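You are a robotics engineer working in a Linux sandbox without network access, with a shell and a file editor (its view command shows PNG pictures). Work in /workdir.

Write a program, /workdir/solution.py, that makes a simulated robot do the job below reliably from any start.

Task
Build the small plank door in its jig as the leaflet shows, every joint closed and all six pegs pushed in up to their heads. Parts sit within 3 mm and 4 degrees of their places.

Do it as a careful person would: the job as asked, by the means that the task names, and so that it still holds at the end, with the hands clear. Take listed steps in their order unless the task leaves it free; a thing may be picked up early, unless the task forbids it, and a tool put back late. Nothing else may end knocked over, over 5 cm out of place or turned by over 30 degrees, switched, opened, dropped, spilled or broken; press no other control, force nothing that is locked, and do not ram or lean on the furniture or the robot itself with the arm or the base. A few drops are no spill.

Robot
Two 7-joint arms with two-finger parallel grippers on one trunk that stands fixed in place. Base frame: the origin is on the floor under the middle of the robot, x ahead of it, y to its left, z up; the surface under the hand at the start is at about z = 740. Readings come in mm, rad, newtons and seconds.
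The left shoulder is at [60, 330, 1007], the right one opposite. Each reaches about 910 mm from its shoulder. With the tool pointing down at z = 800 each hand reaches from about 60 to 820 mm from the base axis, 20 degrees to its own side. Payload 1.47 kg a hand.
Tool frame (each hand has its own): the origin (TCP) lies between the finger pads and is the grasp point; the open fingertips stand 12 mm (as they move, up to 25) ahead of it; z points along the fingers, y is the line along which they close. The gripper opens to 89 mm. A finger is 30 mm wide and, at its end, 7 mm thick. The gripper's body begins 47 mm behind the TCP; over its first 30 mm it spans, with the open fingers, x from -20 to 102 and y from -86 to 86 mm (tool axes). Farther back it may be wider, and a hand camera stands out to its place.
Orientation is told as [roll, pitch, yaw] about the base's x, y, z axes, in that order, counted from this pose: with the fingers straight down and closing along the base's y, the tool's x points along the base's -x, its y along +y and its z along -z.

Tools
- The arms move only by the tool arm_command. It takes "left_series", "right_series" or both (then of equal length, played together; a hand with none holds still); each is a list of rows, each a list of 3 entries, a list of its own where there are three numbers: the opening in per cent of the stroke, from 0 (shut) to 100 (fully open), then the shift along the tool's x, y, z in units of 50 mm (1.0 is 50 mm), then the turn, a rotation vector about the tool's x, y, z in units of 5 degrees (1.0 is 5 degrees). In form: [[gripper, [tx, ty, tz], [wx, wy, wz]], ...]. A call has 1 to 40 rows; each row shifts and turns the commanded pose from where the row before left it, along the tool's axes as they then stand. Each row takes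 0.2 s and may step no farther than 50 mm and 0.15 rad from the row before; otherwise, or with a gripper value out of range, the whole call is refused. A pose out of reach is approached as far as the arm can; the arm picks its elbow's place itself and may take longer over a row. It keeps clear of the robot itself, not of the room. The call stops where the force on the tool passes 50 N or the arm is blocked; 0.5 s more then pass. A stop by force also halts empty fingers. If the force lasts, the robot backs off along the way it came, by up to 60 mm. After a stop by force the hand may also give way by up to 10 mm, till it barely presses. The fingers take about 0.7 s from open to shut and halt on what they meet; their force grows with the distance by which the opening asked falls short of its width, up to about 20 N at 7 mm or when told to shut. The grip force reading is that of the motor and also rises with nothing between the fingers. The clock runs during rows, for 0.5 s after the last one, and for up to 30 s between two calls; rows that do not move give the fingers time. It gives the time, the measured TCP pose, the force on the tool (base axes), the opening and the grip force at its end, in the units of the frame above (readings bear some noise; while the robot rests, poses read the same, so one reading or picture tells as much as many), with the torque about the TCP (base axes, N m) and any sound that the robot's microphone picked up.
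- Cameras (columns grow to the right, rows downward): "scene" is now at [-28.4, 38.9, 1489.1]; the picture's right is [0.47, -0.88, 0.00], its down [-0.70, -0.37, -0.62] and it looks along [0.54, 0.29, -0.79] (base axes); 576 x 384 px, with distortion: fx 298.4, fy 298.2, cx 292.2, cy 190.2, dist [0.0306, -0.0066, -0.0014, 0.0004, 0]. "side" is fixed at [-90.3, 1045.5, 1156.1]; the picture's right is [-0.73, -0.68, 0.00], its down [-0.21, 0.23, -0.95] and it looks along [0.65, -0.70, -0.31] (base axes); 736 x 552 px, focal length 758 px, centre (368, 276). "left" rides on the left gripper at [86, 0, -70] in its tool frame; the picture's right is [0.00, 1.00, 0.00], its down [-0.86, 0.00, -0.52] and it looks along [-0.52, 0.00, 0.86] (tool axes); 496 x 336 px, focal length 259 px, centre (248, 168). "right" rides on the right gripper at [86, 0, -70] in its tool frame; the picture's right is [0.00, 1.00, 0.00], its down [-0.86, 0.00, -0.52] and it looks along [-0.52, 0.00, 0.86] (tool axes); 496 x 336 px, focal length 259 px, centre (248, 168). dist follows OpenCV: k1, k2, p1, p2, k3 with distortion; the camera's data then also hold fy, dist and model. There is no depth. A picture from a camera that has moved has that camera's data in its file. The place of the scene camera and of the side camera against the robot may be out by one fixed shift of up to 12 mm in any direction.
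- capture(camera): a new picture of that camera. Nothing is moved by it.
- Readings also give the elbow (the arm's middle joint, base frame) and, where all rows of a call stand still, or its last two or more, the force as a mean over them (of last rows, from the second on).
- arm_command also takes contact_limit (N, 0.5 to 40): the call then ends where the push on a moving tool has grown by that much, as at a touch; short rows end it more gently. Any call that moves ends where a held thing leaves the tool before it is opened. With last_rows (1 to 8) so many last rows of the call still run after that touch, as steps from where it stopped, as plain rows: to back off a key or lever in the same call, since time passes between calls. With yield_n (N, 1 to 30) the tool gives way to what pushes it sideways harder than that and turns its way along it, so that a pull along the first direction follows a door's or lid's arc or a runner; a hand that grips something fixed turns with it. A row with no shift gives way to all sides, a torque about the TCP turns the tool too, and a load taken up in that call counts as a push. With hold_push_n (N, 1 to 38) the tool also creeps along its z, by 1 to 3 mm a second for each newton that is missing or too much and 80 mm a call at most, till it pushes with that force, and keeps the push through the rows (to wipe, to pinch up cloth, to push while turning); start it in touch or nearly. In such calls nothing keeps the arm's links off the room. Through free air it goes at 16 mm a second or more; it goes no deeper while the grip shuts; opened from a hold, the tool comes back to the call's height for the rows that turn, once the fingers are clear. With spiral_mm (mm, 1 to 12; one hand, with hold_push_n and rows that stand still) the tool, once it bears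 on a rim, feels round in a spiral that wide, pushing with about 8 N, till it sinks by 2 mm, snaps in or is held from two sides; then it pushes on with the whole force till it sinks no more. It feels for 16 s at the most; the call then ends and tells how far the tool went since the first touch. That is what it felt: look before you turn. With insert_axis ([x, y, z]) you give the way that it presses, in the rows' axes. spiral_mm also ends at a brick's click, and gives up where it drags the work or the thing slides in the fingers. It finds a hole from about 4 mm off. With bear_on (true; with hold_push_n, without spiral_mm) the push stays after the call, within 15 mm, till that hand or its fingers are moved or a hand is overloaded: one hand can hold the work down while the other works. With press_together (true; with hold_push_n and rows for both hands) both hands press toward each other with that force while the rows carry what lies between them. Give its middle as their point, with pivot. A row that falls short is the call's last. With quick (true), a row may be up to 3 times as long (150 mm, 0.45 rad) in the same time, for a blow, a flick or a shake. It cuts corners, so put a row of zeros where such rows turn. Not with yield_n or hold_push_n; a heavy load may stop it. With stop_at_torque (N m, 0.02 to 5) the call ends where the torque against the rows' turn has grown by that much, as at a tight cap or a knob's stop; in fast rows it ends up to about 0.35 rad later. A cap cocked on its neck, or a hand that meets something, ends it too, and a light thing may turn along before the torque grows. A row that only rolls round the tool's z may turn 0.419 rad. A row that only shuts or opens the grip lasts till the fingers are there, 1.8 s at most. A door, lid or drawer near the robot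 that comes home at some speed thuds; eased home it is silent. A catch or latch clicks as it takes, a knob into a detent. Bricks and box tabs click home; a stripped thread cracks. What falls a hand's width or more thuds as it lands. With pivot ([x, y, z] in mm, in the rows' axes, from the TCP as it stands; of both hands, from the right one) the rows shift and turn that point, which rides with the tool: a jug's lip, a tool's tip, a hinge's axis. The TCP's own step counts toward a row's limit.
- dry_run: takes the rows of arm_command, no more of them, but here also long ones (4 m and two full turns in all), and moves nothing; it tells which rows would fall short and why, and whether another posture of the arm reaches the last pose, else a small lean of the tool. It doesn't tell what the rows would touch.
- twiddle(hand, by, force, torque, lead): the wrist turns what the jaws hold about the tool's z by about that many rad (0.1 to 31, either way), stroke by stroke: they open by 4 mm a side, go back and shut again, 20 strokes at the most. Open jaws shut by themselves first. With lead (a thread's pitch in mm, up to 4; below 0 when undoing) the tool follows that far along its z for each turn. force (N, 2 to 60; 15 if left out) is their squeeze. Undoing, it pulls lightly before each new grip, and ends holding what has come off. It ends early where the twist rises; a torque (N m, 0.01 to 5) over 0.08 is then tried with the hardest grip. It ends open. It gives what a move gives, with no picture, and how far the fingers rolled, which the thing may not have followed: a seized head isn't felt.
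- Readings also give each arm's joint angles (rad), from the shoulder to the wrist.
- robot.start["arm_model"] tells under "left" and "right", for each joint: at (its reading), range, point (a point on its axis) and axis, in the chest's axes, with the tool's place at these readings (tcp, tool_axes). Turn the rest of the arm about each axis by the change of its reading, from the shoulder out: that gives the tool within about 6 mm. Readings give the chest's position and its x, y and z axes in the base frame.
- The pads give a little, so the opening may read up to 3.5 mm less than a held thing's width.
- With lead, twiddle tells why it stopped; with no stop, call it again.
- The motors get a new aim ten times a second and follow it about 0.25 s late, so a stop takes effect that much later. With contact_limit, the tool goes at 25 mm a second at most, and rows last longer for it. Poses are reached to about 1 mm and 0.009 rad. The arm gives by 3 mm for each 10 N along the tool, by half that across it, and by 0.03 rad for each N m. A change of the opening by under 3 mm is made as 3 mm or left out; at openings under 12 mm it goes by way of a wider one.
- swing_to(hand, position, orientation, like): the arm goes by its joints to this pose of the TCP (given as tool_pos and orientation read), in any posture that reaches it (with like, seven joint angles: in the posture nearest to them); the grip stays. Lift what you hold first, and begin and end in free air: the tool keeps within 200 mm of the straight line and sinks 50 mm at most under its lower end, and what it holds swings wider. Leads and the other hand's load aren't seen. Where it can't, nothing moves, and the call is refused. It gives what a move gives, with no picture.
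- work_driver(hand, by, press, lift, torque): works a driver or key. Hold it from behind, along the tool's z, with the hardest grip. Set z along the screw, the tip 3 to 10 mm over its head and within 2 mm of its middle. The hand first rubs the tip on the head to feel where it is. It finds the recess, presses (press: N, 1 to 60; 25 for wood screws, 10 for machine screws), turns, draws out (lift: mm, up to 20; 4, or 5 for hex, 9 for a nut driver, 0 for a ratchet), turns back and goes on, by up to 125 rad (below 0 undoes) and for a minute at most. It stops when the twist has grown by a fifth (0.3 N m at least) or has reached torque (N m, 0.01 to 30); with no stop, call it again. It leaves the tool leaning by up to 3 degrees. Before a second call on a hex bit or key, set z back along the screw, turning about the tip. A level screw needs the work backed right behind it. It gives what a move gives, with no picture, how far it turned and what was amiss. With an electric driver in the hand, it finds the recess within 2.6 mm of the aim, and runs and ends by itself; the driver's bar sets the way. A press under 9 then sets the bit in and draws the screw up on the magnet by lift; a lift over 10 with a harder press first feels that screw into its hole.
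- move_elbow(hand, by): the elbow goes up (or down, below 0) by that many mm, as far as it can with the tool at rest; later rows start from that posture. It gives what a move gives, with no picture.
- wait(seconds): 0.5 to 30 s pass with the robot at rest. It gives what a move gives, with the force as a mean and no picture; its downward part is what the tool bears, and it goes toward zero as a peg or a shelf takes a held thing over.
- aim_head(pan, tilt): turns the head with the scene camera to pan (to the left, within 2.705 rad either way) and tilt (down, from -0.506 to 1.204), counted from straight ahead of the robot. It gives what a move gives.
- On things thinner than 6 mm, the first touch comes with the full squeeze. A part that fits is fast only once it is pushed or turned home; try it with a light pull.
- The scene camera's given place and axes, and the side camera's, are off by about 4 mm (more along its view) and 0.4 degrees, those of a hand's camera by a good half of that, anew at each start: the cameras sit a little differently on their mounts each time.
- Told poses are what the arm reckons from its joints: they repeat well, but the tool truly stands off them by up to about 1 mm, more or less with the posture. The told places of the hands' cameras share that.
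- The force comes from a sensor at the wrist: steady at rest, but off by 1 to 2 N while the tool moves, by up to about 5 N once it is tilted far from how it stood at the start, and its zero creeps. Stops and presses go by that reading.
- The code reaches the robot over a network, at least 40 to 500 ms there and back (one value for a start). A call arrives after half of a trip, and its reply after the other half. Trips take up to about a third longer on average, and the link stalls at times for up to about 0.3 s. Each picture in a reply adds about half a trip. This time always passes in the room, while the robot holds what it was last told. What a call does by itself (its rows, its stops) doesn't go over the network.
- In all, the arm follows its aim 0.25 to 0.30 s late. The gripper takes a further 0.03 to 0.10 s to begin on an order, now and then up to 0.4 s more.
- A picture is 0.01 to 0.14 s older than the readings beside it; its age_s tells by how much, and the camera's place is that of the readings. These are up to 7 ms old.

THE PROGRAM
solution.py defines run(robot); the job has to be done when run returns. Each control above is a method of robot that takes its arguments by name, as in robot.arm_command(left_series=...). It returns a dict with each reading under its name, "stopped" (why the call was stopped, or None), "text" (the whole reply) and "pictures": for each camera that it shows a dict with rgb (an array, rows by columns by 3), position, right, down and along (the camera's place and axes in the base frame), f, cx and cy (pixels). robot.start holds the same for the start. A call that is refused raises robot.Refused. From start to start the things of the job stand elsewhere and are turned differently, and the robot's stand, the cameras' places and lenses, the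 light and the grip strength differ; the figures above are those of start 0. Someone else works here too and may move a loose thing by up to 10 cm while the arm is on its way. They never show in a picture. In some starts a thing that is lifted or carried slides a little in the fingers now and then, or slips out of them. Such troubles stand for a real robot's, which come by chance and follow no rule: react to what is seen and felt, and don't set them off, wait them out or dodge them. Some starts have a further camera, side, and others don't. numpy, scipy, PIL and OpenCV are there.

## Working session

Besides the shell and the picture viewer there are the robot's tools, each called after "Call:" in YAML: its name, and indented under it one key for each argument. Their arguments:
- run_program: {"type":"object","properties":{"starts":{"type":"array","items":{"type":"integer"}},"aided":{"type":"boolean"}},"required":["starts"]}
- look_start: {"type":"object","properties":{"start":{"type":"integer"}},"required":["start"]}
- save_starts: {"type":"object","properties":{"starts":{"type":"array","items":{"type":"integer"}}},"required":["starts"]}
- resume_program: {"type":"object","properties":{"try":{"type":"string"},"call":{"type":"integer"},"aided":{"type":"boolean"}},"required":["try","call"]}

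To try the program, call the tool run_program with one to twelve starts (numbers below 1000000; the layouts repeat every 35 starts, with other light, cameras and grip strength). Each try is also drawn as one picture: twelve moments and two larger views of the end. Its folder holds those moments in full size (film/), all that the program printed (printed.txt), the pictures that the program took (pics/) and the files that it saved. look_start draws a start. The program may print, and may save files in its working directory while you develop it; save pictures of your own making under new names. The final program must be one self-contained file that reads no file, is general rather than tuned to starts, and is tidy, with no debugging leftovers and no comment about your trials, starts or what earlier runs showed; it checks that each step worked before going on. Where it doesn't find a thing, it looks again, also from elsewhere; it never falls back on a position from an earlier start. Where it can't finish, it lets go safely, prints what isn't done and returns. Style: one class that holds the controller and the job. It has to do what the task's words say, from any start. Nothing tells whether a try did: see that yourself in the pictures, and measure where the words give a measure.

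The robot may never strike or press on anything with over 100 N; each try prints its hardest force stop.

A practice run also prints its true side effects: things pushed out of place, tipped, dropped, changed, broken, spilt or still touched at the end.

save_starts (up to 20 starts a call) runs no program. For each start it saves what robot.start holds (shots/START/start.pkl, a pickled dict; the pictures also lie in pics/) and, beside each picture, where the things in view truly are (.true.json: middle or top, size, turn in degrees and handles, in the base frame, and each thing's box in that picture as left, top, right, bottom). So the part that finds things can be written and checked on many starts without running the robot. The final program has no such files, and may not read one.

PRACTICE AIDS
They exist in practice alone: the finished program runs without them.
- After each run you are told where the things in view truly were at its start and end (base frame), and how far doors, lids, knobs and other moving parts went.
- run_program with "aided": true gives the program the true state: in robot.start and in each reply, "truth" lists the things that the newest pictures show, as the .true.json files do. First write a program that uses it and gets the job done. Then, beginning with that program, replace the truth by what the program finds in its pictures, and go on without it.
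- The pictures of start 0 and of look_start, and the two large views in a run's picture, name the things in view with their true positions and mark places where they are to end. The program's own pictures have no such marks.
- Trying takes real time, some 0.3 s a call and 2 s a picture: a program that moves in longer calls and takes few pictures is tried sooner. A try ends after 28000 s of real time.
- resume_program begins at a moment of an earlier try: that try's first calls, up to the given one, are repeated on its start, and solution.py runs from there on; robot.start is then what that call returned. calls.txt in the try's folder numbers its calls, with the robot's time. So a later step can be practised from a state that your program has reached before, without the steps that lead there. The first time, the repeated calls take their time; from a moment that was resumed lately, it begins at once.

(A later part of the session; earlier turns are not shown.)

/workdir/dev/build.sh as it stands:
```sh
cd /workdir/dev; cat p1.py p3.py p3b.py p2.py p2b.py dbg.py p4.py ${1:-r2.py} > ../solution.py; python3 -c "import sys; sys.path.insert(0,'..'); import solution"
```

```bash
cd /workdir; sed -n 480,692p dev/p4.py
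```

```text
                    continue
                cameras, length = homes @ MOUNT, np.abs(place.axis @ goal[:3, :3]) @ part.solid.high
                sights = unit(goal[:3, 3] + place.axis * length - cameras[:, :3, 3])
                blindness = np.maximum(0.85 - sights @ cameras[0, :3, 2], 0) + abs(np.arccos(sights @ place.axis) - 0.5)
                watched = bool(place.anchors) and place.kind != "board"
                costs = (grip.faults + picks[0, 2, 2] + homes[0, 2, 2] + place.price + 2 * blindness * watched
                         + self.random.uniform(0, max(part.tries - 1, 0)))
                entries = shift(-place.axis * (place.depth + 6)) @ homes
                index = np.flatnonzero(usable & (np.maximum(stretch(arm, homes), stretch(arm, entries)) < REACH))
                rows.append(np.c_[costs[index], np.full(len(index), len(families)), index])
                families.append(Record(place=place, flip=flip, goal=goal, holds=holds, takes=takes, width=grip.width, tries=0))
        rows = np.vstack(rows)
        for cost, f, i in rows[rows[:, 0].argsort()]:
            family = families[int(f)]
            hold = family.holds[int(i)]
            take = family.takes.setdefault(i, Record(pose=pose @ hold, hold=hold, width=family.width, room=None))
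            if family.tries < 1 and take.room != 0:
                yield Record(part=part, take=take, place=family.place, flip=family.flip, home=family.goal @ hold,
                             cost=cost, family=family, short=None, ease=None)

    def check_take(self, take, solid, cloud):
        """Finds the opening for this hold, and the room that the hand has on its way down to it."""
        take.room = 0
        if hand_room(take.hold, take.width + 5, solid.cloud, 3) > 2:
            own = apply(take.pose @ inverse(take.hold), solid.cloud)
            for gap in (7, 3.5):
                room = self.clearance(take.pose, take.width + 2 * gap, cloud, most=gap)
                if room > max(take.room + 0.5, 0.8) and all(
                        hand_room(shift(0, 0, up) @ take.pose, take.width + 2 * gap, points, 1) > 0.8
                        for up in (12, 28, 50) for points in (own, cloud)):
                    take.room, take.opening = room, take.width + 2 * gap
                if take.room > 3:
                    break

    def check_home(self, plan, cloud):
        """Finds how far short of the place the hand has to let go; gives the room it has till there."""
        place = plan.place

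        def room(level):
            return self.clearance(shift(-level * place.axis) @ plan.home, plan.take.opening, cloud, most=5)

        levels, enough = np.arange(0, place.slide + 1, 4), 4 if place.kind == "board" else 1
        plan.short = levels[bisect_left(levels[:-1], enough, key=room)]
        if room(plan.short) < enough:
            return 0
        return min(room(level) for level in np.arange(plan.short, place.depth + 30, 25))

    def approach(self, home, place):
        """Where the hand stops on its way to a place."""
        entry = shift(-place.axis * (place.depth + 6)) @ home
        return self.lifted(entry, 24) if place.axis[2] < -0.5 else shift(-24 * place.axis) @ entry

    def check_path(self, plan):
        """Finds the whole path of a plan; gives the ease with which the arm can follow it."""
        take, place, cloud, best = plan.take, plan.place, self.obstacles(plan.part), 0
        plan.above, plan.steps = shift(0, 0, 60) @ take.pose, self.way_out(plan.part)
        plan.out = [shift(step) @ take.pose for step in plan.steps]
        before, load = self.approach(plan.home, place), (plan.part.solid, inverse(take.hold))
        for long_way in (False, True):
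            if best < 0.5 and (carry := self.route(plan.out[1], before, take.width, cloud, load, long_way)):
                path = [*between(plan.above, take.pose), *between(take.pose, plan.out[0]), *between(*plan.out), *carry,
                        *between(before, shift(-place.axis * plan.short) @ plan.home)]
                for ease, _ in self.postures(plan.above, path, take.opening, cloud)[1][:1]:
                    if ease * (1 - 0.3 * long_way) > best:
                        best, plan.path = ease * (1 - 0.3 * long_way), path
        return best

    def plan(self, part, places, most_effort=40):
        """The best way for the active hand to take the part to one of the places, if there is any."""
        options = self.options(part, places if self.way_out(part) else [])
        near_part = self.obstacles(part, part.pose[:3, 3], 200 + part.solid.high.max())
        near_place = {id(place): self.obstacles(part, place.pose[:3, 3], 300) for place in places}
        queue, effort = [(plan.cost, id(plan), plan) for plan in islice(options, 1)], 0
        while queue:
            plan = heappop(queue)[2]
            if plan.ease:
                return plan
            if effort > most_effort:
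                continue
            if plan.short is None:
                for fresh in islice(options, 1):
                    heappush(queue, (fresh.cost, id(fresh), fresh))
                if plan.take.room is None:
                    self.check_take(plan.take, part.solid, near_part)
                room = plan.take.room and self.check_home(plan, near_place[id(plan.place)])
                extra = room >= 1 and 3 / min(room, 4) + 3 / min(plan.take.room, 4) - 1.49 + 3 * plan.short / (plan.place.slide + 4)
                effort += 0.002
            elif plan.family.tries < 1:
                plan.ease = self.check_path(plan)
                plan.family.tries += 1 if plan.ease else 0.5
                extra = plan.ease and 0.01 + 2 * (1 - plan.ease) ** 3
                effort += 1
            else:
                continue
            if extra:
                plan.cost += extra
                heappush(queue, (plan.cost - 0.3 - 0.3 * bool(plan.ease), id(plan), plan))
        return None

    def way_out(self, part):
        """Shifts, one after another, that take the part clear of its neighbours; none if something lies on it."""
        others = [t for t in self.things if t is not part]
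        skin = apply(part.pose, part.solid.inner)
        length = part.pose[:3, np.argmax(part.solid.high)]
        for first in (0 * Z, -38 * length, 38 * length):
            if (skin + first)[:, 2].min() > self.table - 5 and all(
                    (depth_among(others, skin + first + Z * up) > 0).mean() < 0.015 for up in (0, 8, 20, 40, 60)):
                return [first, first + Z * next(up for up in range(75, 999, 25)
                                                if depth_among(others, skin + first + Z * up).max() < -12)]
        return None

    def blockers(self, place):
        """The loose parts that lie in the way to a place."""
        way = np.vstack([apply(shift(-place.axis * level) @ place.pose, self.solids[place.kind].cloud)
                         for level in np.arange(0, place.depth + 40, 15)])
        return [t for t in self.loose() if depth_among([t], way).max() > -3]

    def spots(self, part, flips):
        """Free places where the part can be put down, to be taken anew; the cheapest leave it ready for the door."""
        solid, others, spots = part.solid, [t for t in self.things if t is not part], []

        def resting(base, spin):
            return base @ shift(-Z * apply(spin, solid.cloud)[:, 2].min()) @ spin

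        if solid.name == "board":
            for rack, (x, y, _), on_end in product(self.all_of("rack"), BOARD_SLOTS, (0, 1)):
                pose = resting(rack.pose @ shift(x, y, 8), turn(X * np.pi / 2 * on_end))
                if all(norm((t.pose - pose)[:3, 3] * (1, 0.2, 0.2 + (t is part))) > 20 for t in self.loose()):
                    spots.append(make_place(pose, FLIPS, (16,), price=x / 40 + 8 * on_end - 16))
        if solid.name == "stile":
            for base, yaw, roll in product(self.all_of("stand") + self.all_of("peg block"), (0, -0.7, 0.7), (-0.3, 0.3)):
                pose = resting(base.pose @ shift(Z * base.solid.high[2]) @ turn(Z * yaw), turn(Y * roll))
                if base.solid.name == "stand" or not yaw:
                    spots.append(make_place(pose, flips, price=10))
        flat = turn(Y * np.pi / 2 * (solid.name not in ("stile", "peg")))
        for price, base in self.clearings(part, flat)[:30:3]:
            spots.append(make_place(resting(base, flat), flips, price=price))
            if solid.name == "stile":
                spots.append(make_place(resting(base, turn(Y * 0.6)), FLIPS, price=price + 18))
        return [s for s in spots if overlap(Record(solid=solid, pose=s.pose), others) < 0.01]

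    def clearings(self, part, spin):
        """Prices and frames on the bench where the part, turned so in that frame, has room; the handiest first."""
        solid, cloud, found = part.solid, self.obstacles(part)[::4] * (X + Y) + Z * self.table, []
        for x, y, yaw in product(range(-190, 170, 50), range(-160, 560, 50), np.radians(np.arange(-90, 91, 30))):
            base = shift(apply(self.jig.pose, (x, y, 0))) @ turn(Z * yaw)
            room = -depth_in(solid, apply(inverse(base @ spin), cloud)).max()
            if room > 20 and apply(base @ spin, solid.cloud)[:, 0].min() > self.jig.pose[0, 3] - 235:
                out = (base[:3, 3] - self.hands[0].arm.points[0]) * (X + Y)
                askew = (1 - abs(unit(out) @ (base @ spin)[:3, np.argmax(solid.high)])) * ("rail" in solid.name)
                far = norm(base[:3, 3] - self.hand.arm.points[0]) > 740
                found.append((abs(norm(out) - 500) / 100 + 40 / min(room, 60) + askew + 3 * far, base))
        return sorted(found, key=lambda f: f[0])

    def leads_on(self, part, pose, places):
        """Whether the left hand could take the part from that pose to one of the places; true if none are given."""
        before, part.pose, self.hand = (part.pose, self.hand), pose, self.hands[0]
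        possible = not places or self.plan(part, places, 12)
        part.pose, self.hand = before
        return bool(possible)

    def detour(self, part, places):
        """The best plan for the active hand to put the part down where it can go on to one of the places."""
        spots = self.spots(part, places[0].flips if places and part.solid.name == "stile" else FLIPS)
        for _ in range(8):
            plan = self.plan(part, spots, 20)
            if not plan or part.solid.name == "stile" or self.leads_on(part, plan.place.pose @ plan.flip, places):
                return plan
            plan.place.flips = [f for f in plan.place.flips if f is not plan.flip and part.solid.name == "end rail"]
        return None

    def slides(self, part):
        """Ways to slide the part to a clearing, first lengthwise and then across, as its poses at their corners."""
        spin, length = placed(part.pose, np.zeros(3)), unit(part.pose[:3, np.argmax(part.solid.high)] * (X + Y))
        cloud = self.obstacles(part)
        tree, rim = cKDTree(cloud[cloud[:, 2] < part.pose[2, 3] + 20, :2]), part.solid.edges[::3, :3]

        def room(pose):
            return np.minimum(tree.query(apply(pose, rim)[:, :2])[0] / 9, 1).mean()

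        ends = [(price + abs(heading(base[:, 0])), base @ shift(Z * (part.pose[2, 3] - self.table)) @ spin)
                for price, base in self.clearings(part, spin)]
        ways = [(price + (abs(run) + norm((end - part.pose)[:3, 3] - run * length)) / 80, run, end)
                for price, end in ends for run in range(-240, 241, 60) if norm((end - part.pose)[:3, 3]) > 25]
        used = set()
        for _, run, end in sorted(ways, key=lambda way: way[0])[:600]:
            corners = [part.pose, shift(run * length) @ part.pose, end]
            if id(end) not in used and all(room(nudge(a, offset(a, b) * share)) > room(part.pose) - 0.01
                                           for a, b in zip(corners, corners[1:]) for share in np.linspace(0.1, 1, 10)):
                used.add(id(end))
                yield corners

    def drags(self, part):
        """Plans for sliding a part with the fingertips on its top: their opening, and the corners of their path."""
        length, cloud = part.pose[:3, np.argmax(part.solid.high)], self.obstacles(part)
        down, skin = unit(length * length[2] - Z), apply(part.pose, part.solid.skin[:, :3])
        top, width = skin[skin @ down < (skin @ down).min() + 1].mean(0), np.clip(part.solid.high.max() - 45, 0, 50)

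        def free(pose):
            return stretch(self.hand.arm, pose) < REACH - 10 and self.clearance(pose, width, cloud) > 4

        tools = [touching(frame(np.cross(length, down), length, down, top) @ turn(Z * spin) @ turn(Y * tilt), width, down, top)
                 for spin in np.radians((0, 180, 90, -90, 45, -45, 135, -135))[:2 if width > 25 else 8]
                 for tilt in (0, 0.3, -0.3, 0.6, -0.6, 0.85, -0.85)]
        tools = [tool for tool in tools if free(tool) and free(shift(0, 0, 50) @ tool)][:10]
        for corners in islice(self.slides(part), 16 * bool(tools)):
            for tool in tools:
                stops = [shift(0, 0, 50) @ tool] + [pose @ inverse(part.pose) @ tool for pose in corners]
                path = [pose for a, b in zip(stops, [*stops[1:], shift(0, 0, 50) @ stops[-1]]) for pose in between(a, b)]
                if all(map(free, path)) and self.postures(stops[0], path, width, cloud)[1]:
                    yield Record(part=part, width=width, stops=stops, path=path, end=corners[-1])
                    break
```

```bash
cd /workdir; cat dev/dbg.py dev/r2.py dev/final.py dev/sm.py dev/lg.sh
```

```text
import pickle, time, os, json, traceback
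np.set_printoptions(suppress=True, linewidth=200, precision=2)
T0 = time.time()
CONF = json.load(open("/workdir/dev/conf.json"))
CALLS = [0]
def LOG(*a):
    with open("log.txt", "a") as f: print("%5.0f" % (time.time() - T0), *[x[:90] if isinstance(x, str) and x.startswith("the ") else x for x in a], file=f)
    if time.time() - T0 > CONF["limit"]:
        raise SystemExit("watchdog")
NV = [0]
def KEEP(self, picture):
    h = self.hand
    with open("views.pkl", "ab") as f:
        pickle.dump(dict(png=cv2.imencode(".png", picture["rgb"])[1], f=picture["f"], cx=picture["cx"], cy=picture["cy"], tool=h.pose, mount=h.mount, width=h.width, hand=h.name,
                         things=[(t.solid.name, t.pose.copy()) for t in self.things]), f)
    LOG("   view", NV[0]); NV[0] += 1
def FORCE(hand, reply): hand.force, hand.torque = np.array(reply[hand.name + "_wrist_force"]), np.array(reply[hand.name + "_wrist_torque"])
def SAVE(self, name):
    pickle.dump([(t.solid.name, t.pose) for t in self.things], open(name, "wb"))
class PICK(pickle.Pickler):
    def persistent_id(self, o): return o.name if isinstance(o, Record) and hasattr(o, "pieces") else None
def CHECKPOINT(self):
    with open("state_%d.pkl" % CALLS[0], "wb") as f: PICK(f).dump({k: v for k, v in vars(self).items() if k not in ("robot", "solids", "views")})
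    LOG("CHECKPOINT", CALLS[0], "view", NV[0])
def UNPICK(self, path):
    u = pickle.Unpickler.__new__(type("U", (pickle.Unpickler,), dict(persistent_load=lambda s, n: self.solids[n]))); u.__init__(open(path, "rb"))
    vars(self).update(u.load())
def RESUME(self):
    if not CONF.get("resume"): return False
    run, call = CONF["resume"]
    UNPICK(self, "/workdir/runs/%s/state_%d.pkl" % (run, call)); CALLS[0] = call
    self.read(self.robot.start)
    return True
class PROXY:
    def __init__(self, robot):
        self.r, self.Refused, self.start = robot, robot.Refused, dict(robot.start)
        if "arm_model" not in self.start: self.start["arm_model"] = pickle.load(open("/workdir/shots/3/start.pkl", "rb"))["arm_model"]
    def __getattr__(self, name):
        def call(**k):
            CALLS[0] += 1
            if CALLS[0] > 2500 or time.time() - T0 > CONF["limit"]: raise SystemExit("watchdog")
            r = getattr(self.r, name)(**k)
            odd = [l for l in r["text"].splitlines() if not l.startswith(("left_", "right_", "time", "chest", "head pan", "left joints allow", "right joints allow"))]
            if odd and name != "capture" and CONF.get("text"): LOG("   text", " | ".join(odd)[:300])
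            if r.get("sound"): LOG("  SOUND", r["sound"])
            return r
        return call
def DESC(p): return '%s at %s -> %s cost %.1f ease %.2f w %g/%g pick %s home %s short %d grip %s n%d'%(p.part.solid.name,p.part.pose[:3,3].round(),p.place.pose[:3,3].round(),p.cost,p.ease,p.take.width,p.take.opening,np.degrees(tool_angles(p.take.pose)).round(),np.degrees(tool_angles(p.home)).round(),p.short,(p.home[:3,3]-p.place.pose[:3,3]).round(),len(p.path))




def run(robot):
    try:
        DoorBuilder(PROXY(robot)).build()
        LOG("cpu", time.process_time(), "calls", CALLS[0])
    except BaseException:
        open("log.txt", "a").write(traceback.format_exc())
import re
src=''.join(open(f'/workdir/dev/{f}.py').read() for f in ('p1','p3','p3b','p2','p2b','p4'))
lines=[l for l in src.split('\n') if not re.search(r'\b(LOG|KEEP|SAVE|FORCE|CHECKPOINT|RESUME)\(',l)]
src='\n'.join(lines).rstrip()+'\n\n\ndef run(robot):\n    DoorBuilder(robot).build()\n'
src=re.sub(r'\n{4,}','\n\n\n',src)
compile(src,'solution.py','exec')
import sys
open(sys.argv[1] if len(sys.argv)>1 else '/workdir/solution.py','w').write(src)
print(len(src.split('\n')),'lines; longest',max(map(len,src.split('\n'))))
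import sys,re,glob
for d in sys.argv[1:]:
  for f in sorted(glob.glob(f'/workdir/runs/{d}/log.txt'),key=lambda f:int(re.search(r'start(\d+)',f)[1])):
    out=[]; v=0; last=None
    for l in open(f):
        w=l.replace('[',' ').replace(']',' ').split()
        if len(w)<2: continue
        k=w[1]; s=None
        if k=='view': v=w[2]
        elif k=='PLAN': s='|'+(w[2][0].upper() if w[2]!='none' else 'none')
        elif k=='probe': s='+' if 'True' in l else '-'
        elif k=='inspect': s='(%.1f,%.1f)'%(float(w[-2]),float(w[-1])) if float(w[-2])>2.5 or float(w[-1])>1.5 else '.'
        elif k=='pressed': s='p%.1f'%float(w[2])
        elif k=='SETBACK': s=' <%s v%s %s> '%(w[0],v,' '.join(w[3:])[:34]) if w[2:]!=last else '<>'; last=w[2:]
        elif k=='REFUSED': s='r'
        elif k=='DRY': s='d'
        elif k=='SHORT': s='!short%s '%w[0]
        elif k=='PUSH': s='|push'
        elif k=='groove' and w[2]=='flipped': s='g'
        elif k=='missing' and w[2]!='mount': s='missing '
        elif k=='cpu': s=' END %ss cpu %.0f calls %s'%(w[0],float(w[2]),w[4])
        elif 'Error' in w[0] or 'Exit' in w[0]: s=' '+l.strip()
        if s: out.append(s)
    print(re.search(r'start(\d+)',f)[1]+':',re.sub(r'(\|none)+','|none',''.join(out))[:900])
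# lg.sh run from to [extra grep -v]
awk -v a=$2 -v b=$3 '$1>=a && $1<=b' /workdir/runs/$1/log.txt | grep -v "${4:-   move\|   swing\|   text\|unseen}" | sed 's/  */ /g; s/\[ /[/g; s/ \]/]/g; s/contact_limit//' | cut -c1-200
```

```bash
cd /workdir; echo '{"limit":4200,"text":1}' > dev/conf.json; sh dev/build.sh; wc -l solution.py; free -m
```

```text
1766 solution.py
               total        used        free      shared  buff/cache   available
Mem:            3984         383        3569          13         270        3601
Swap:              0           0           0
```

Call:
run_program:
  starts: [36,38,40,42,43,10,46,13,15,17,18,54]

```text
start 36: the program ran to its end; ended at 1900 s after 778 calls; force stops 0; side effects: none; picture: runs/018_start36/film.png
truly, at the start (base frame, mm): door stile middle [540.0, 323.0, 760.0], turned 82.0 degrees; door stile middle [447.0, 302.0, 760.0], turned -88.0 degrees; end rail middle [375.0, 473.0, 751.0], turned -6.0 degrees; middle rail middle [543.0, 742.0, 751.0], turned -78.0 degrees; end rail middle [738.0, 315.0, 751.0], turned -156.0 degrees; door board middle [562.0, -30.0, 781.0], turned -90.0 degrees; door board middle [602.0, -30.0, 781.0], turned -90.0 degrees; door board middle [642.0, -30.0, 781.0], turned -90.0 degrees; door board middle [682.0, -30.0, 781.0], turned -90.0 degrees; oak peg middle [470.0, 629.0, 767.0], turned -90.0 degrees; oak peg middle [470.0, 591.0, 767.0], turned -90.0 degrees; oak peg middle [470.0, 553.0, 767.0], turned -90.0 degrees; oak peg middle [470.0, 9.0, 767.0], turned -90.0 degrees; oak peg middle [470.0, -29.0, 767.0], turned -90.0 degrees; oak peg middle [470.0, -67.0, 767.0], turned -90.0 degrees; brass lever middle [570.0, -200.0, 759.0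], turned -90.0 degrees
truly, at the end (base frame, mm): door stile middle [622.0, 290.0, 790.0], turned 90.0 degrees; door stile middle [622.0, 290.0, 950.0], turned -90.0 degrees; end rail middle [622.0, 455.0, 870.0], turned -90.0 degrees; middle rail middle [622.0, 290.0, 870.0], turned -90.0 degrees; end rail middle [622.0, 125.0, 870.0], turned 90.0 degrees; door board middle [622.0, 204.0, 836.0], turned 90.0 degrees; door board middle [622.0, 375.0, 836.0], turned 90.0 degrees; door board middle [622.0, 375.0, 902.0], turned -90.0 degrees; door board middle [622.0, 205.0, 902.0], turned -90.0 degrees; oak peg middle [619.0, 290.0, 952.0], turned -90.0 degrees; oak peg middle [618.0, 455.0, 952.0], turned -90.0 degrees; oak peg middle [618.0, 125.0, 952.0], turned -90.0 degrees; oak peg middle [618.0, 455.0, 786.0], turned -90.0 degrees; oak peg middle [618.0, 289.0, 786.0], turned -90.0 degrees; oak peg middle [617.0, 124.0, 786.0], turned -91.0 degrees; dead bolt middle [422.0, -498.0, 747.0], turned -90.0 degrees

start 38: the program ran to its end; ended at 1985 s after 899 calls; force stops 0; side effects: none; picture: runs/018_start38/film.png
truly, at the start (base frame, mm): 
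truly, at the end (base frame, mm): door stile middle [721.0, 240.0, 790.0], turned 90.0 degrees; door stile middle [722.0, 240.0, 950.0], turned -90.0 degrees; end rail middle [722.0, 75.0, 870.0], turned 90.0 degrees; middle rail middle [589.0, -259.0, 753.0], turned 5.0 degrees; end rail middle [722.0, 405.0, 870.0], turned -90.0 degrees; door board middle [722.0, 155.0, 836.0], turned -90.0 degrees; door board middle [722.0, 321.0, 836.0], turned -90.0 degrees; door board middle [722.0, 156.0, 902.0], turned 90.0 degrees; door board middle [722.0, 323.0, 902.0], turned 90.0 degrees; oak peg middle [718.0, 404.0, 786.0], turned -90.0 degrees; oak peg middle [718.0, 239.0, 787.0], turned -90.0 degrees; oak peg middle [718.0, 75.0, 786.0], turned -90.0 degrees; oak peg middle [719.0, 240.0, 952.0], turned -90.0 degrees; oak peg middle [719.0, 75.0, 952.0], turned -90.0 degrees; oak peg middle [719.0, 405.0, 953.0], turned -90.0 degrees; door wedge middle [70.0, 637.0, 750.0], turned 95.0 degrees

start 40: the program ran to its end; ended at 1753 s after 778 calls; force stops 0; side effects: none; picture: runs/018_start40/film.png
truly, at the start (base frame, mm): door stile middle [468.0, 372.0, 760.0], turned 103.0 degrees; door stile middle [377.0, 340.0, 760.0], turned -90.0 degrees; end rail middle [314.0, 596.0, 751.0], turned 171.0 degrees; middle rail middle [770.0, 706.0, 761.0], turned 114.0 degrees; end rail middle [633.0, 699.0, 754.0], turned -102.0 degrees; door board middle [512.0, 20.0, 781.0], turned -90.0 degrees; door board middle [552.0, 20.0, 781.0], turned -90.0 degrees; door board middle [592.0, 20.0, 781.0], turned -90.0 degrees; door board middle [632.0, 20.0, 781.0], turned -90.0 degrees; oak peg middle [420.0, 679.0, 767.0], turned -90.0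 degrees; oak peg middle [420.0, 641.0, 767.0], turned -90.0 degrees; oak peg middle [420.0, 603.0, 767.0], turned -90.0 degrees; oak peg middle [420.0, 59.0, 767.0], turned -90.0 degrees; oak peg middle [420.0, 21.0, 767.0], turned -90.0 degrees; oak peg middle [420.0, -17.0, 767.0], turned -90.0 degrees; brass lever middle [520.0, -150.0, 759.0], turned -90.0 degrees
truly, at the end (base frame, mm): door stile middle [572.0, 340.0, 790.0], turned 90.0 degrees; door stile middle [572.0, 339.0, 950.0], turned -90.0 degrees; end rail middle [572.0, 174.0, 870.0], turned 90.0 degrees; middle rail middle [572.0, 339.0, 870.0], turned -90.0 degrees; end rail middle [572.0, 505.0, 870.0], turned -90.0 degrees; door board middle [572.0, 425.0, 836.0], turned -90.0 degrees; door board middle [572.0, 254.0, 836.0], turned 90.0 degrees; door board middle [572.0, 255.0, 902.0], turned 90.0 degrees; door board middle [572.0, 425.0, 902.0], turned -90.0 degrees; oak peg middle [568.0, 504.0, 786.0], turned -90.0 degrees; oak peg middle [569.0, 504.0, 952.0], turned -90.0 degrees; oak peg middle [569.0, 175.0, 952.0], turned -90.0 degrees; oak peg middle [569.0, 339.0, 952.0], turned -90.0 degrees; oak peg middle [568.0, 340.0, 786.0], turned -90.0 degrees; oak peg middle [568.0, 175.0, 786.0], turned -90.0 degrees; dead bolt middle [372.0, -448.0, 747.0], turned -90.0 degrees

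start 42: the program ran to its end; ended at 2244 s after 1087 calls; force stops 0; side effects: none; picture: runs/018_start42/film.png
truly, at the start (base frame, mm): door stile middle [471.0, 218.0, 760.0], turned -88.0 degrees; door stile middle [404.0, 147.0, 760.0], turned -86.0 degrees; end rail middle [610.0, 370.0, 796.0], turned 180.0 degrees; middle rail middle [759.0, 454.0, 775.0], turned 95.0 degrees; end rail middle [744.0, 319.0, 751.0], turned -7.0 degrees; door board middle [562.0, -80.0, 781.0], turned -90.0 degrees; door board middle [602.0, -80.0, 781.0], turned -90.0 degrees; door board middle [642.0, -80.0, 781.0], turned -90.0 degrees; door board middle [682.0, -80.0, 781.0], turned -90.0 degrees; oak peg middle [470.0, 579.0, 767.0], turned -90.0 degrees; oak peg middle [470.0, 541.0, 767.0], turned -90.0 degrees; oak peg middle [470.0, 503.0, 767.0], turned -90.0 degrees; oak peg middle [470.0, -41.0, 767.0], turned -90.0 degrees; oak peg middle [470.0, -79.0, 767.0], turned -90.0 degrees; oak peg middle [470.0, -117.0, 767.0], turned -90.0 degrees; brass lever middle [570.0, -250.0, 759.0], turned -90.0 degrees
truly, at the end (base frame, mm): door stile middle [622.0, 240.0, 790.0], turned -90.0 degrees; door stile middle [622.0, 240.0, 950.0], turned 90.0 degrees; end rail middle [622.0, 405.0, 870.0], turned -90.0 degrees; middle rail middle [622.0, 240.0, 870.0], turned 90.0 degrees; end rail middle [622.0, 75.0, 870.0], turned 90.0 degrees; door board middle [622.0, 326.0, 836.0], turned -90.0 degrees; door board middle [622.0, 155.0, 836.0], turned 90.0 degrees; door board middle [622.0, 155.0, 902.0], turned 90.0 degrees; door board middle [622.0, 325.0, 902.0], turned 90.0 degrees; oak peg middle [618.0, 405.0, 786.0], turned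 -90.0 degrees; oak peg middle [618.0, 240.0, 786.0], turned -90.0 degrees; oak peg middle [618.0, 74.0, 786.0], turned -90.0 degrees; oak peg middle [619.0, 405.0, 952.0], turned -90.0 degrees; oak peg middle [619.0, 240.0, 952.0], turned -90.0 degrees; oak peg middle [618.0, 76.0, 952.0], turned -90.0 degrees; dead bolt middle [422.0, -548.0, 747.0], turned -90.0 degrees

start 43: the program ran to its end; ended at 1751 s after 764 calls; force stops 0; side effects: none; picture: runs/018_start43/film.png
truly, at the start (base frame, mm): 
truly, at the end (base frame, mm): door stile middle [521.0, 240.0, 790.0], turned -90.0 degrees; door stile middle [522.0, 240.0, 950.0], turned -90.0 degrees; end rail middle [522.0, 405.0, 870.0], turned -90.0 degrees; middle rail middle [522.0, 240.0, 870.0], turned 90.0 degrees; end rail middle [522.0, 75.0, 870.0], turned 90.0 degrees; door board middle [522.0, 155.0, 836.0], turned -90.0 degrees; door board middle [522.0, 325.0, 836.0], turned 90.0 degrees; door board middle [522.0, 325.0, 902.0], turned 90.0 degrees; door board middle [522.0, 155.0, 902.0], turned -90.0 degrees; oak peg middle [519.0, 240.0, 952.0], turned -90.0 degrees; oak peg middle [519.0, 405.0, 952.0], turned -90.0 degrees; oak peg middle [519.0, 75.0, 952.0], turned -90.0 degrees; oak peg middle [518.0, 75.0, 786.0], turned -90.0 degrees; oak peg middle [518.0, 240.0, 786.0], turned -90.0 degrees; oak peg middle [518.0, 404.0, 786.0], turned -90.0 degrees; dead bolt middle [322.0, -548.0, 747.0], turned -90.0 degrees

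start 10: the program ran to its end; ended at 2795 s after 1107 calls; force stops 0; side effects: none; picture: runs/018_start10/film.png
truly, at the start (base frame, mm): door stile middle [540.0, 288.0, 760.0], turned -95.0 degrees; door stile middle [403.0, 225.0, 760.0], turned -95.0 degrees; end rail middle [692.0, 650.0, 751.0], turned 53.0 degrees; middle rail middle [732.0, 439.0, 751.0], turned 164.0 degrees; end rail middle [373.0, 538.0, 751.0], turned 163.0 degrees; door board middle [562.0, -80.0, 781.0], turned -90.0 degrees; door board middle [602.0, -80.0, 781.0], turned -90.0 degrees; door board middle [642.0, -80.0, 781.0], turned -90.0 degrees; door board middle [682.0, -80.0, 781.0], turned -90.0 degrees; oak peg middle [470.0, 579.0, 767.0], turned -90.0 degrees; oak peg middle [470.0, 541.0, 767.0], turned -90.0 degrees; oak peg middle [470.0, 503.0, 767.0], turned -90.0 degrees; oak peg middle [470.0, -41.0, 767.0], turned -90.0 degrees; oak peg middle [470.0, -79.0, 767.0], turned -90.0 degrees; oak peg middle [470.0, -117.0, 767.0], turned -90.0 degrees; brass lever middle [570.0, -250.0, 759.0], turned -90.0 degrees
truly, at the end (base frame, mm): door stile middle [622.0, 240.0, 790.0], turned 90.0 degrees; door stile middle [622.0, 240.0, 950.0], turned -90.0 degrees; end rail middle [622.0, 75.0, 870.0], turned 90.0 degrees; middle rail middle [622.0, 239.0, 870.0], turned -90.0 degrees; end rail middle [622.0, 405.0, 870.0], turned -90.0 degrees; door board middle [622.0, 324.0, 836.0], turned 90.0 degrees; door board middle [622.0, 154.0, 836.0], turned 90.0 degrees; door board middle [622.0, 155.0, 902.0], turned -90.0 degrees; door board middle [622.0, 325.0, 902.0], turned -90.0 degrees; oak peg middle [618.0, 404.0, 786.0],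 turned -90.0 degrees; oak peg middle [618.0, 75.0, 786.0], turned -90.0 degrees; oak peg middle [619.0, 405.0, 952.0], turned -90.0 degrees; oak peg middle [618.0, 240.0, 786.0], turned -90.0 degrees; oak peg middle [619.0, 74.0, 952.0], turned -90.0 degrees; oak peg middle [619.0, 240.0, 952.0], turned -90.0 degrees; dead bolt middle [422.0, -548.0, 747.0], turned -90.0 degrees

start 46: the program ran to its end; ended at 2118 s after 1082 calls; force stops 0; side effects: none; picture: runs/018_start46/film.png
truly, at the start (base frame, mm): door stile middle [488.0, 224.0, 760.0], turned -92.0 degrees; door stile middle [404.0, 277.0, 760.0], turned -93.0 degrees; end rail middle [452.0, 704.0, 751.0], turned 166.0 degrees; middle rail middle [704.0, 462.0, 783.0], turned -24.0 degrees; end rail middle [752.0, 506.0, 793.0], turned -73.0 degrees; door board middle [562.0, -80.0, 781.0], turned -90.0 degrees; door board middle [602.0, -80.0, 781.0], turned -90.0 degrees; door board middle [642.0, -80.0, 781.0], turned -90.0 degrees; door board middle [682.0, -80.0, 781.0], turned -90.0 degrees; oak peg middle [470.0, 579.0, 767.0], turned -90.0 degrees; oak peg middle [470.0, 541.0, 767.0], turned -90.0 degrees; oak peg middle [470.0, 503.0, 767.0], turned -90.0 degrees; oak peg middle [470.0, -41.0, 767.0], turned -90.0 degrees; oak peg middle [470.0, -79.0, 767.0], turned -90.0 degrees; oak peg middle [470.0, -117.0, 767.0], turned -90.0 degrees; brass lever middle [570.0, -250.0, 759.0], turned -90.0 degrees
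truly, at the end (base frame, mm): door stile middle [622.0, 240.0, 790.0], turned -90.0 degrees; door stile middle [622.0, 240.0, 950.0], turned 90.0 degrees; end rail middle [622.0, 405.0, 870.0], turned -90.0 degrees; middle rail middle [622.0, 240.0, 870.0], turned -90.0 degrees; end rail middle [622.0, 75.0, 870.0], turned 90.0 degrees; door board middle [622.0, 156.0, 836.0], turned 90.0 degrees; door board middle [622.0, 326.0, 836.0], turned -90.0 degrees; door board middle [622.0, 325.0, 902.0], turned -90.0 degrees; door board middle [622.0, 155.0, 902.0], turned -90.0 degrees; oak peg middle [618.0, 240.0, 786.0], turned -90.0 degrees; oak peg middle [618.0, 406.0, 786.0], turned -90.0 degrees; oak peg middle [618.0, 76.0, 786.0], turned -90.0 degrees; oak peg middle [619.0, 241.0, 952.0], turned -91.0 degrees; oak peg middle [619.0, 76.0, 952.0], turned -90.0 degrees; oak peg middle [619.0, 405.0, 953.0], turned -90.0 degrees; dead bolt middle [422.0, -548.0, 747.0], turned -90.0 degrees

start 13: the program did not end by itself; ended at 118 s after 63 calls; force stops 0; side effects: none; picture: runs/018_start13/film.png
truly, at the start (base frame, mm): door stile middle [729.0, 249.0, 760.0], turned 90.0 degrees; door stile middle [401.0, 236.0, 760.0], turned -88.0 degrees; end rail middle [731.0, 593.0, 751.0], turned -136.0 degrees; middle rail middle [483.0, 227.0, 751.0], turned -6.0 degrees; end rail middle [548.0, 414.0, 762.0], turned 55.0 degrees; door board middle [562.0, -80.0, 781.0], turned -90.0 degrees; door board middle [602.0, -80.0, 781.0], turned -90.0 degrees; door board middle [642.0, -80.0, 781.0], turned -90.0 degrees; door board middle [682.0, -80.0, 781.0], turned -90.0 degrees; oak peg middle [470.0, 579.0, 767.0],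 turned -90.0 degrees; oak peg middle [470.0, 541.0, 767.0], turned -90.0 degrees; oak peg middle [470.0, 503.0, 767.0], turned -90.0 degrees; oak peg middle [470.0, -41.0, 767.0], turned -90.0 degrees; oak peg middle [470.0, -79.0, 767.0], turned -90.0 degrees; oak peg middle [470.0, -117.0, 767.0], turned -90.0 degrees; brass lever middle [570.0, -250.0, 759.0], turned -90.0 degrees
truly, at the end (base frame, mm): door stile middle [729.0, 249.0, 760.0], turned 90.0 degrees; door stile middle [401.0, 236.0, 760.0], turned -88.0 degrees; end rail middle [731.0, 593.0, 751.0], turned -136.0 degrees; middle rail middle [483.0, 227.0, 751.0], turned -6.0 degrees; end rail middle [548.0, 414.0, 762.0], turned 55.0 degrees; door board middle [562.0, -80.0, 781.0], turned -90.0 degrees; door board middle [602.0, -80.0, 781.0], turned -90.0 degrees; door board middle [642.0, -80.0, 781.0], turned -90.0 degrees; door board middle [682.0, -80.0, 781.0], turned -90.0 degrees; oak peg middle [470.0, 579.0, 767.0], turned -90.0 degrees; oak peg middle [470.0, 541.0, 767.0], turned -90.0 degrees; oak peg middle [470.0, 503.0, 767.0], turned -90.0 degrees; oak peg middle [470.0, -41.0, 767.0], turned -90.0 degrees; oak peg middle [470.0, -79.0, 767.0], turned -90.0 degrees; oak peg middle [470.0, -117.0, 767.0], turned -90.0 degrees; dead bolt middle [422.0, -548.0, 747.0], turned -90.0 degrees

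start 15: the program ran to its end; ended at 1564 s after 755 calls; force stops 0; side effects: none; picture: runs/018_start15/film.png
truly, at the start (base frame, mm): door stile middle [376.0, -25.0, 760.0], turned -89.0 degrees; door stile middle [427.0, 240.0, 760.0], turned -90.0 degrees; end rail middle [562.0, 552.0, 821.0], turned 89.0 degrees; middle rail middle [513.0, 252.0, 751.0], turned 14.0 degrees; end rail middle [756.0, 446.0, 751.0], turned 143.0 degrees; door board middle [562.0, -80.0, 781.0], turned -90.0 degrees; door board middle [602.0, -80.0, 781.0], turned -90.0 degrees; door board middle [642.0, -80.0, 781.0], turned -90.0 degrees; door board middle [682.0, -80.0, 781.0], turned -90.0 degrees; oak peg middle [470.0, 579.0, 767.0], turned -90.0 degrees; oak peg middle [470.0, 541.0, 767.0], turned -90.0 degrees; oak peg middle [470.0, 503.0, 767.0], turned -90.0 degrees; oak peg middle [470.0, -41.0, 767.0], turned -90.0 degrees; oak peg middle [470.0, -79.0, 767.0], turned -90.0 degrees; oak peg middle [470.0, -117.0, 767.0], turned -90.0 degrees; brass lever middle [570.0, -249.0, 759.0], turned -90.0 degrees
truly, at the end (base frame, mm): door stile middle [621.0, 240.0, 790.0], turned 90.0 degrees; door stile middle [622.0, 241.0, 950.0], turned 90.0 degrees; end rail middle [622.0, 76.0, 870.0], turned 90.0 degrees; middle rail middle [622.0, 241.0, 870.0], turned 90.0 degrees; end rail middle [622.0, 406.0, 870.0], turned -89.0 degrees; door board middle [622.0, 325.0, 836.0], turned -90.0 degrees; door board middle [622.0, 156.0, 836.0], turned 90.0 degrees; door board middle [622.0, 326.0, 902.0], turned 90.0 degrees; door board middle [622.0, 156.0, 902.0], turned -90.0 degrees; oak peg middle [618.0, 406.0, 952.0], turned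 -90.0 degrees; oak peg middle [618.0, 240.0, 952.0], turned -89.0 degrees; oak peg middle [619.0, 76.0, 952.0], turned -90.0 degrees; oak peg middle [618.0, 241.0, 786.0], turned -90.0 degrees; oak peg middle [618.0, 76.0, 786.0], turned -90.0 degrees; oak peg middle [618.0, 405.0, 786.0], turned -90.0 degrees; dead bolt middle [422.0, -548.0, 747.0], turned -90.0 degrees

start 17: the program ran to its end; ended at 1783 s after 740 calls; force stops 0; side effects: none; picture: runs/018_start17/film.png
truly, at the start (base frame, mm): door stile middle [516.0, 239.0, 760.0], turned -90.0 degrees; door stile middle [440.0, 227.0, 760.0], turned -91.0 degrees; end rail middle [390.0, 547.0, 751.0], turned -28.0 degrees; middle rail middle [730.0, 740.0, 751.0], turned 143.0 degrees; end rail middle [740.0, 288.0, 751.0], turned 21.0 degrees; door board middle [562.0, -80.0, 781.0], turned -90.0 degrees; door board middle [602.0, -80.0, 781.0], turned -90.0 degrees; door board middle [642.0, -80.0, 781.0], turned -90.0 degrees; door board middle [682.0, -80.0, 781.0], turned -90.0 degrees; oak peg middle [470.0, 579.0, 767.0], turned -90.0 degrees; oak peg middle [470.0, 541.0, 767.0], turned -90.0 degrees; oak peg middle [470.0, 503.0, 767.0], turned -90.0 degrees; oak peg middle [470.0, -41.0, 767.0], turned -90.0 degrees; oak peg middle [470.0, -79.0, 767.0], turned -90.0 degrees; oak peg middle [470.0, -117.0, 767.0], turned -90.0 degrees; brass lever middle [570.0, -250.0, 759.0], turned -90.0 degrees
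truly, at the end (base frame, mm): door stile middle [622.0, 240.0, 790.0], turned 90.0 degrees; door stile middle [622.0, 240.0, 950.0], turned -90.0 degrees; end rail middle [622.0, 405.0, 870.0], turned -89.0 degrees; middle rail middle [622.0, 240.0, 870.0], turned -90.0 degrees; end rail middle [622.0, 75.0, 870.0], turned 90.0 degrees; door board middle [622.0, 324.0, 836.0], turned -90.0 degrees; door board middle [622.0, 154.0, 836.0], turned -90.0 degrees; door board middle [622.0, 324.0, 902.0], turned 90.0 degrees; door board middle [622.0, 155.0, 902.0], turned -90.0 degrees; oak peg middle [618.0, 240.0, 786.0], turned -91.0 degrees; oak peg middle [618.0, 404.0, 786.0], turned -90.0 degrees; oak peg middle [618.0, 75.0, 786.0], turned -90.0 degrees; oak peg middle [618.0, 405.0, 952.0], turned -90.0 degrees; oak peg middle [619.0, 239.0, 952.0], turned -90.0 degrees; oak peg middle [619.0, 75.0, 952.0], turned -90.0 degrees; dead bolt middle [422.0, -548.0, 747.0], turned -90.0 degrees

start 18: the program ran to its end; ended at 1938 s after 926 calls; force stops 0; side effects: none; picture: runs/018_start18/film.png
truly, at the start (base frame, mm): door stile middle [463.0, 251.0, 760.0], turned 86.0 degrees; door stile middle [363.0, 251.0, 760.0], turned -80.0 degrees; end rail middle [363.0, 597.0, 751.0], turned 173.0 degrees; middle rail middle [667.0, 428.0, 754.0], turned -149.0 degrees; end rail middle [541.0, 567.0, 797.0], turned 10.0 degrees; door board middle [512.0, -30.0, 781.0], turned -90.0 degrees; door board middle [552.0, -30.0, 781.0], turned -90.0 degrees; door board middle [592.0, -30.0, 781.0], turned -90.0 degrees; door board middle [632.0, -30.0, 781.0], turned -90.0 degrees; oak peg middle [420.0, 629.0, 767.0], turned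 -90.0 degrees; oak peg middle [420.0, 591.0, 767.0], turned -90.0 degrees; oak peg middle [420.0, 553.0, 767.0], turned -90.0 degrees; oak peg middle [420.0, 9.0, 767.0], turned -90.0 degrees; oak peg middle [420.0, -29.0, 767.0], turned -90.0 degrees; oak peg middle [420.0, -67.0, 767.0], turned -90.0 degrees; brass lever middle [520.0, -200.0, 759.0], turned -90.0 degrees
truly, at the end (base frame, mm): door stile middle [572.0, 290.0, 790.0], turned 90.0 degrees; door stile middle [572.0, 291.0, 950.0], turned 90.0 degrees; end rail middle [572.0, 126.0, 870.0], turned 90.0 degrees; middle rail middle [572.0, 291.0, 870.0], turned -90.0 degrees; end rail middle [572.0, 456.0, 870.0], turned -90.0 degrees; door board middle [572.0, 205.0, 836.0], turned -90.0 degrees; door board middle [572.0, 376.0, 836.0], turned 90.0 degrees; door board middle [572.0, 375.0, 902.0], turned 90.0 degrees; door board middle [572.0, 206.0, 902.0], turned 90.0 degrees; oak peg middle [568.0, 456.0, 786.0], turned -90.0 degrees; oak peg middle [568.0, 290.0, 786.0], turned -90.0 degrees; oak peg middle [569.0, 456.0, 952.0], turned -90.0 degrees; oak peg middle [568.0, 125.0, 786.0], turned -90.0 degrees; oak peg middle [569.0, 126.0, 953.0], turned -91.0 degrees; oak peg middle [569.0, 290.0, 952.0], turned -90.0 degrees; dead bolt middle [372.0, -498.0, 747.0], turned -90.0 degrees

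start 54: the program ran to its end; ended at 4323 s after 2500 calls; force stops 0; side effects: none; picture: runs/018_start54/film.png
truly, at the start (base frame, mm): 
truly, at the end (base frame, mm): door stile middle [672.0, 240.0, 790.0], turned -90.0 degrees; door stile middle [672.0, 240.0, 950.0], turned 90.0 degrees; end rail middle [672.0, 75.0, 870.0], turned 90.0 degrees; middle rail middle [672.0, 241.0, 870.0], turned -90.0 degrees; end rail middle [672.0, 405.0, 870.0], turned -89.0 degrees; door board middle [672.0, 156.0, 836.0], turned -90.0 degrees; door board middle [672.0, 326.0, 836.0], turned -90.0 degrees; door board middle [672.0, 326.0, 902.0], turned -90.0 degrees; door board middle [672.0, 155.0, 902.0], turned 90.0 degrees; oak peg middle [669.0, 75.0, 952.0], turned -90.0 degrees; oak peg middle [668.0, 241.0, 787.0], turned -90.0 degrees; oak peg middle [668.0, 405.0, 786.0], turned -90.0 degrees; oak peg middle [520.0, -41.0, 767.0], turned -90.0 degrees; oak peg middle [668.0, 75.0, 786.0], turned -90.0 degrees; oak peg middle [520.0, -117.0, 767.0], turned -90.0 degrees; door leaflet middle [936.0, 306.0, 873.0], turned -88.0 degrees
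```

```bash
cd /workdir; python3 dev/sm.py '018_*'; tail -5 runs/018_start13/log.txt; cat runs/018_start13/printed.txt | tail; dmesg 2>/dev/null | tail -5
```

```text
10: |S+.|M+.|E+.|E+.|B++.|B++(2.2,3.5)|B <797 v81 board slipped out> |none|B++.|none|push <1206 v105 fingers didn't land on the board> |noner|P|none|P|none|P|none|push <1749 v136 board isn't where it was> |B++(2.8,4.1)p0.5(2.7,3.9)|S <2045 v183 stile slipped out> |S<>|S+.|P+(0.2,6.1)p-0.7.|Prrr+(0.3,5.1)p-0.1.|P+.|P+.|P+.|P+........ END 2678s cpu 540 calls 1107
13: 
15: |S+.|E+.|E+.|M+.|B++.|B++(2.4,3.5)|B++(2.6,3.6)p1.6.|B++(2.3,3.9)p0.3(2.3,4.2)|S+.|P+.|P+.|P+.|P+(0.3,9.4)p-19.7.|P+.|P+(0.1,13.0)p-19.2........ END 1787s cpu 153 calls 755
17: |S+.|E+.|M+.|E+.|B++(2.4,3.5)p0.2.|B++.|B++.|B++.|S+.|P+.|P+(0.3,5.9)p-0.7.|P+.r|P+(0.4,9.1)p-17.5.|P+.|P+(0.4,9.5)p-19.2........ END 1846s cpu 135 calls 740
18: |E|S+.|M+.|E <571 v49 end rail slipped out> |E+.|E <647 v69 end rail isn't where it was> <>|E+.|B++.|B++.|B++.|B++.|S+.|P+(0.5,5.2)p-0.7.|Prrrrrr <1352 v153 is no way to the place of the peg> rrrrrrrrrrrrrrrrr|P+(0.3,4.6)p-0.9.|P+.|P--+.|P+.|P+........ END 2066s cpu 175 calls 926
36: |S+.|E+.|M+.|E+.|B++(0.8,64.7)p0.4.|B++(2.3,3.5)|B++(2.5,3.9)p0.8(1.1,32.2)p0.5(2.7,3.8)|B++.|S+.|P+.r|P+.|P+.|P+(0.5,11.1)p-19.1.|P+(0.4,9.2)p-17.6.|Prrr+(0.2,10.8)p-19.7........ END 2019s cpu 136 calls 778
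38: |S-+.|E+.|E+.|M+.|B++.|B+++++++------- <848 v87 board doesn't enter its place> |B++.|none|B+|B++.|none|B+|B++(2.5,-0.5)|S+.|P+.|P+.|P+.|P+(0.5,10.0)p-19.5.|P+(0.1,13.9)p-19.1.|P+........ END 2135s cpu 162 calls 899
40: |S+(0.8,1.7)p-0.3(3.2,5.7)p0.6.|M+.|E+.|E+.|B++(2.5,3.6)p0.3.|B++(2.4,3.7)p0.3.|B++.|B++.|S+.|P+.|P+.|P+.|P+.|P+(0.3,7.6)p-19.1.|Pr+........ END 1907s cpu 145 calls 778
42: |push|S------------- <540 v41 stile doesn't enter its place>  <570 v43 stile isn't where it was> |E|S-+.|M+.|E-+.|E <819 v98 end rail slipped out> |E++--+---++--+ <1022 v124 end rail doesn't enter its place> |Er+.|B++(2.4,3.5)|B++.|B++.|B++(3.1,33.5)p2.1.|S+.|Prrr+.|P+.|P+.r|P+(0.2,10.6)p-20.4.|P+(0.1,14.6)p-19.0.|P+(0.3,5.6)p-18.9.......(0.2,2.3)p-20.2. END 2271s cpu 180 calls 1087
43: |S+.|E+.|M+.|E+.|B++.|B++(2.0,9.5)p-0.1(2.9,3.6)|B++.|B++.|S+.|P+.|P+(0.3,5.4)p-1.4.|P+.|P+(0.3,12.5)p-19.9.|P+(0.3,9.3)p-19.6.|P+(0.3,10.8)p-20.0........ END 1903s cpu 149 calls 764
46: |S+.|M <423 v32 fingers met something beside the m> |M<>|M<>|E+.|M <538 v51 middle rail isn't where it was> <>|M<><>|M+.|E <781 v124 end rail didn't come free>  <798 v126 end rail isn't where it was> |E <844 v138 arm didn't get up into free air> |E+.|B <999 v151 board slipped out> |B++.|B++.|B++(2.6,3.9)p0.7.|B++(2.4,3.5)p1.2.|S+.|P+.|P+(0.5,4.3)p1.0.|P+.|P+.|P+(0.4,7.9)p-17.3.|P+........ END 2103s cpu 200 calls 1082
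54: |S+.|M+.|E+.|E+.|B++.|B++(1.9,3.8)p-0.2(3.1,60.9)p-0.1(2.4,4.0)|B++(2.5,3.8)p0.1(2.4,4.1)|none|B+|B++(2.4,3.8)p-0.6.|S+. <1151 v132 peg isn't where it was> |P<>|P<><>|P-+.|P+.|P<>|P<>|P+.|P<>|P<>|P<>|Prrrrrr+(0.4,10.1)p-19.5. <2245 v321 part can be taken> <><><><><><> SystemExit: watchdog
  163   find peg block 0.50 0.50 [477.89 -81.05 740.05]
  218   find jig 0.73 0.73 [622.05 239.4  739.9 ]
  222   find stand 0.77 0.77 [622.22 539.69 739.99]
  230   find peg block 0.68 0.68 [477.56 -80.86 740.11]
  235   find peg block 0.65 0.65 [478.22 539.84 739.99]
```

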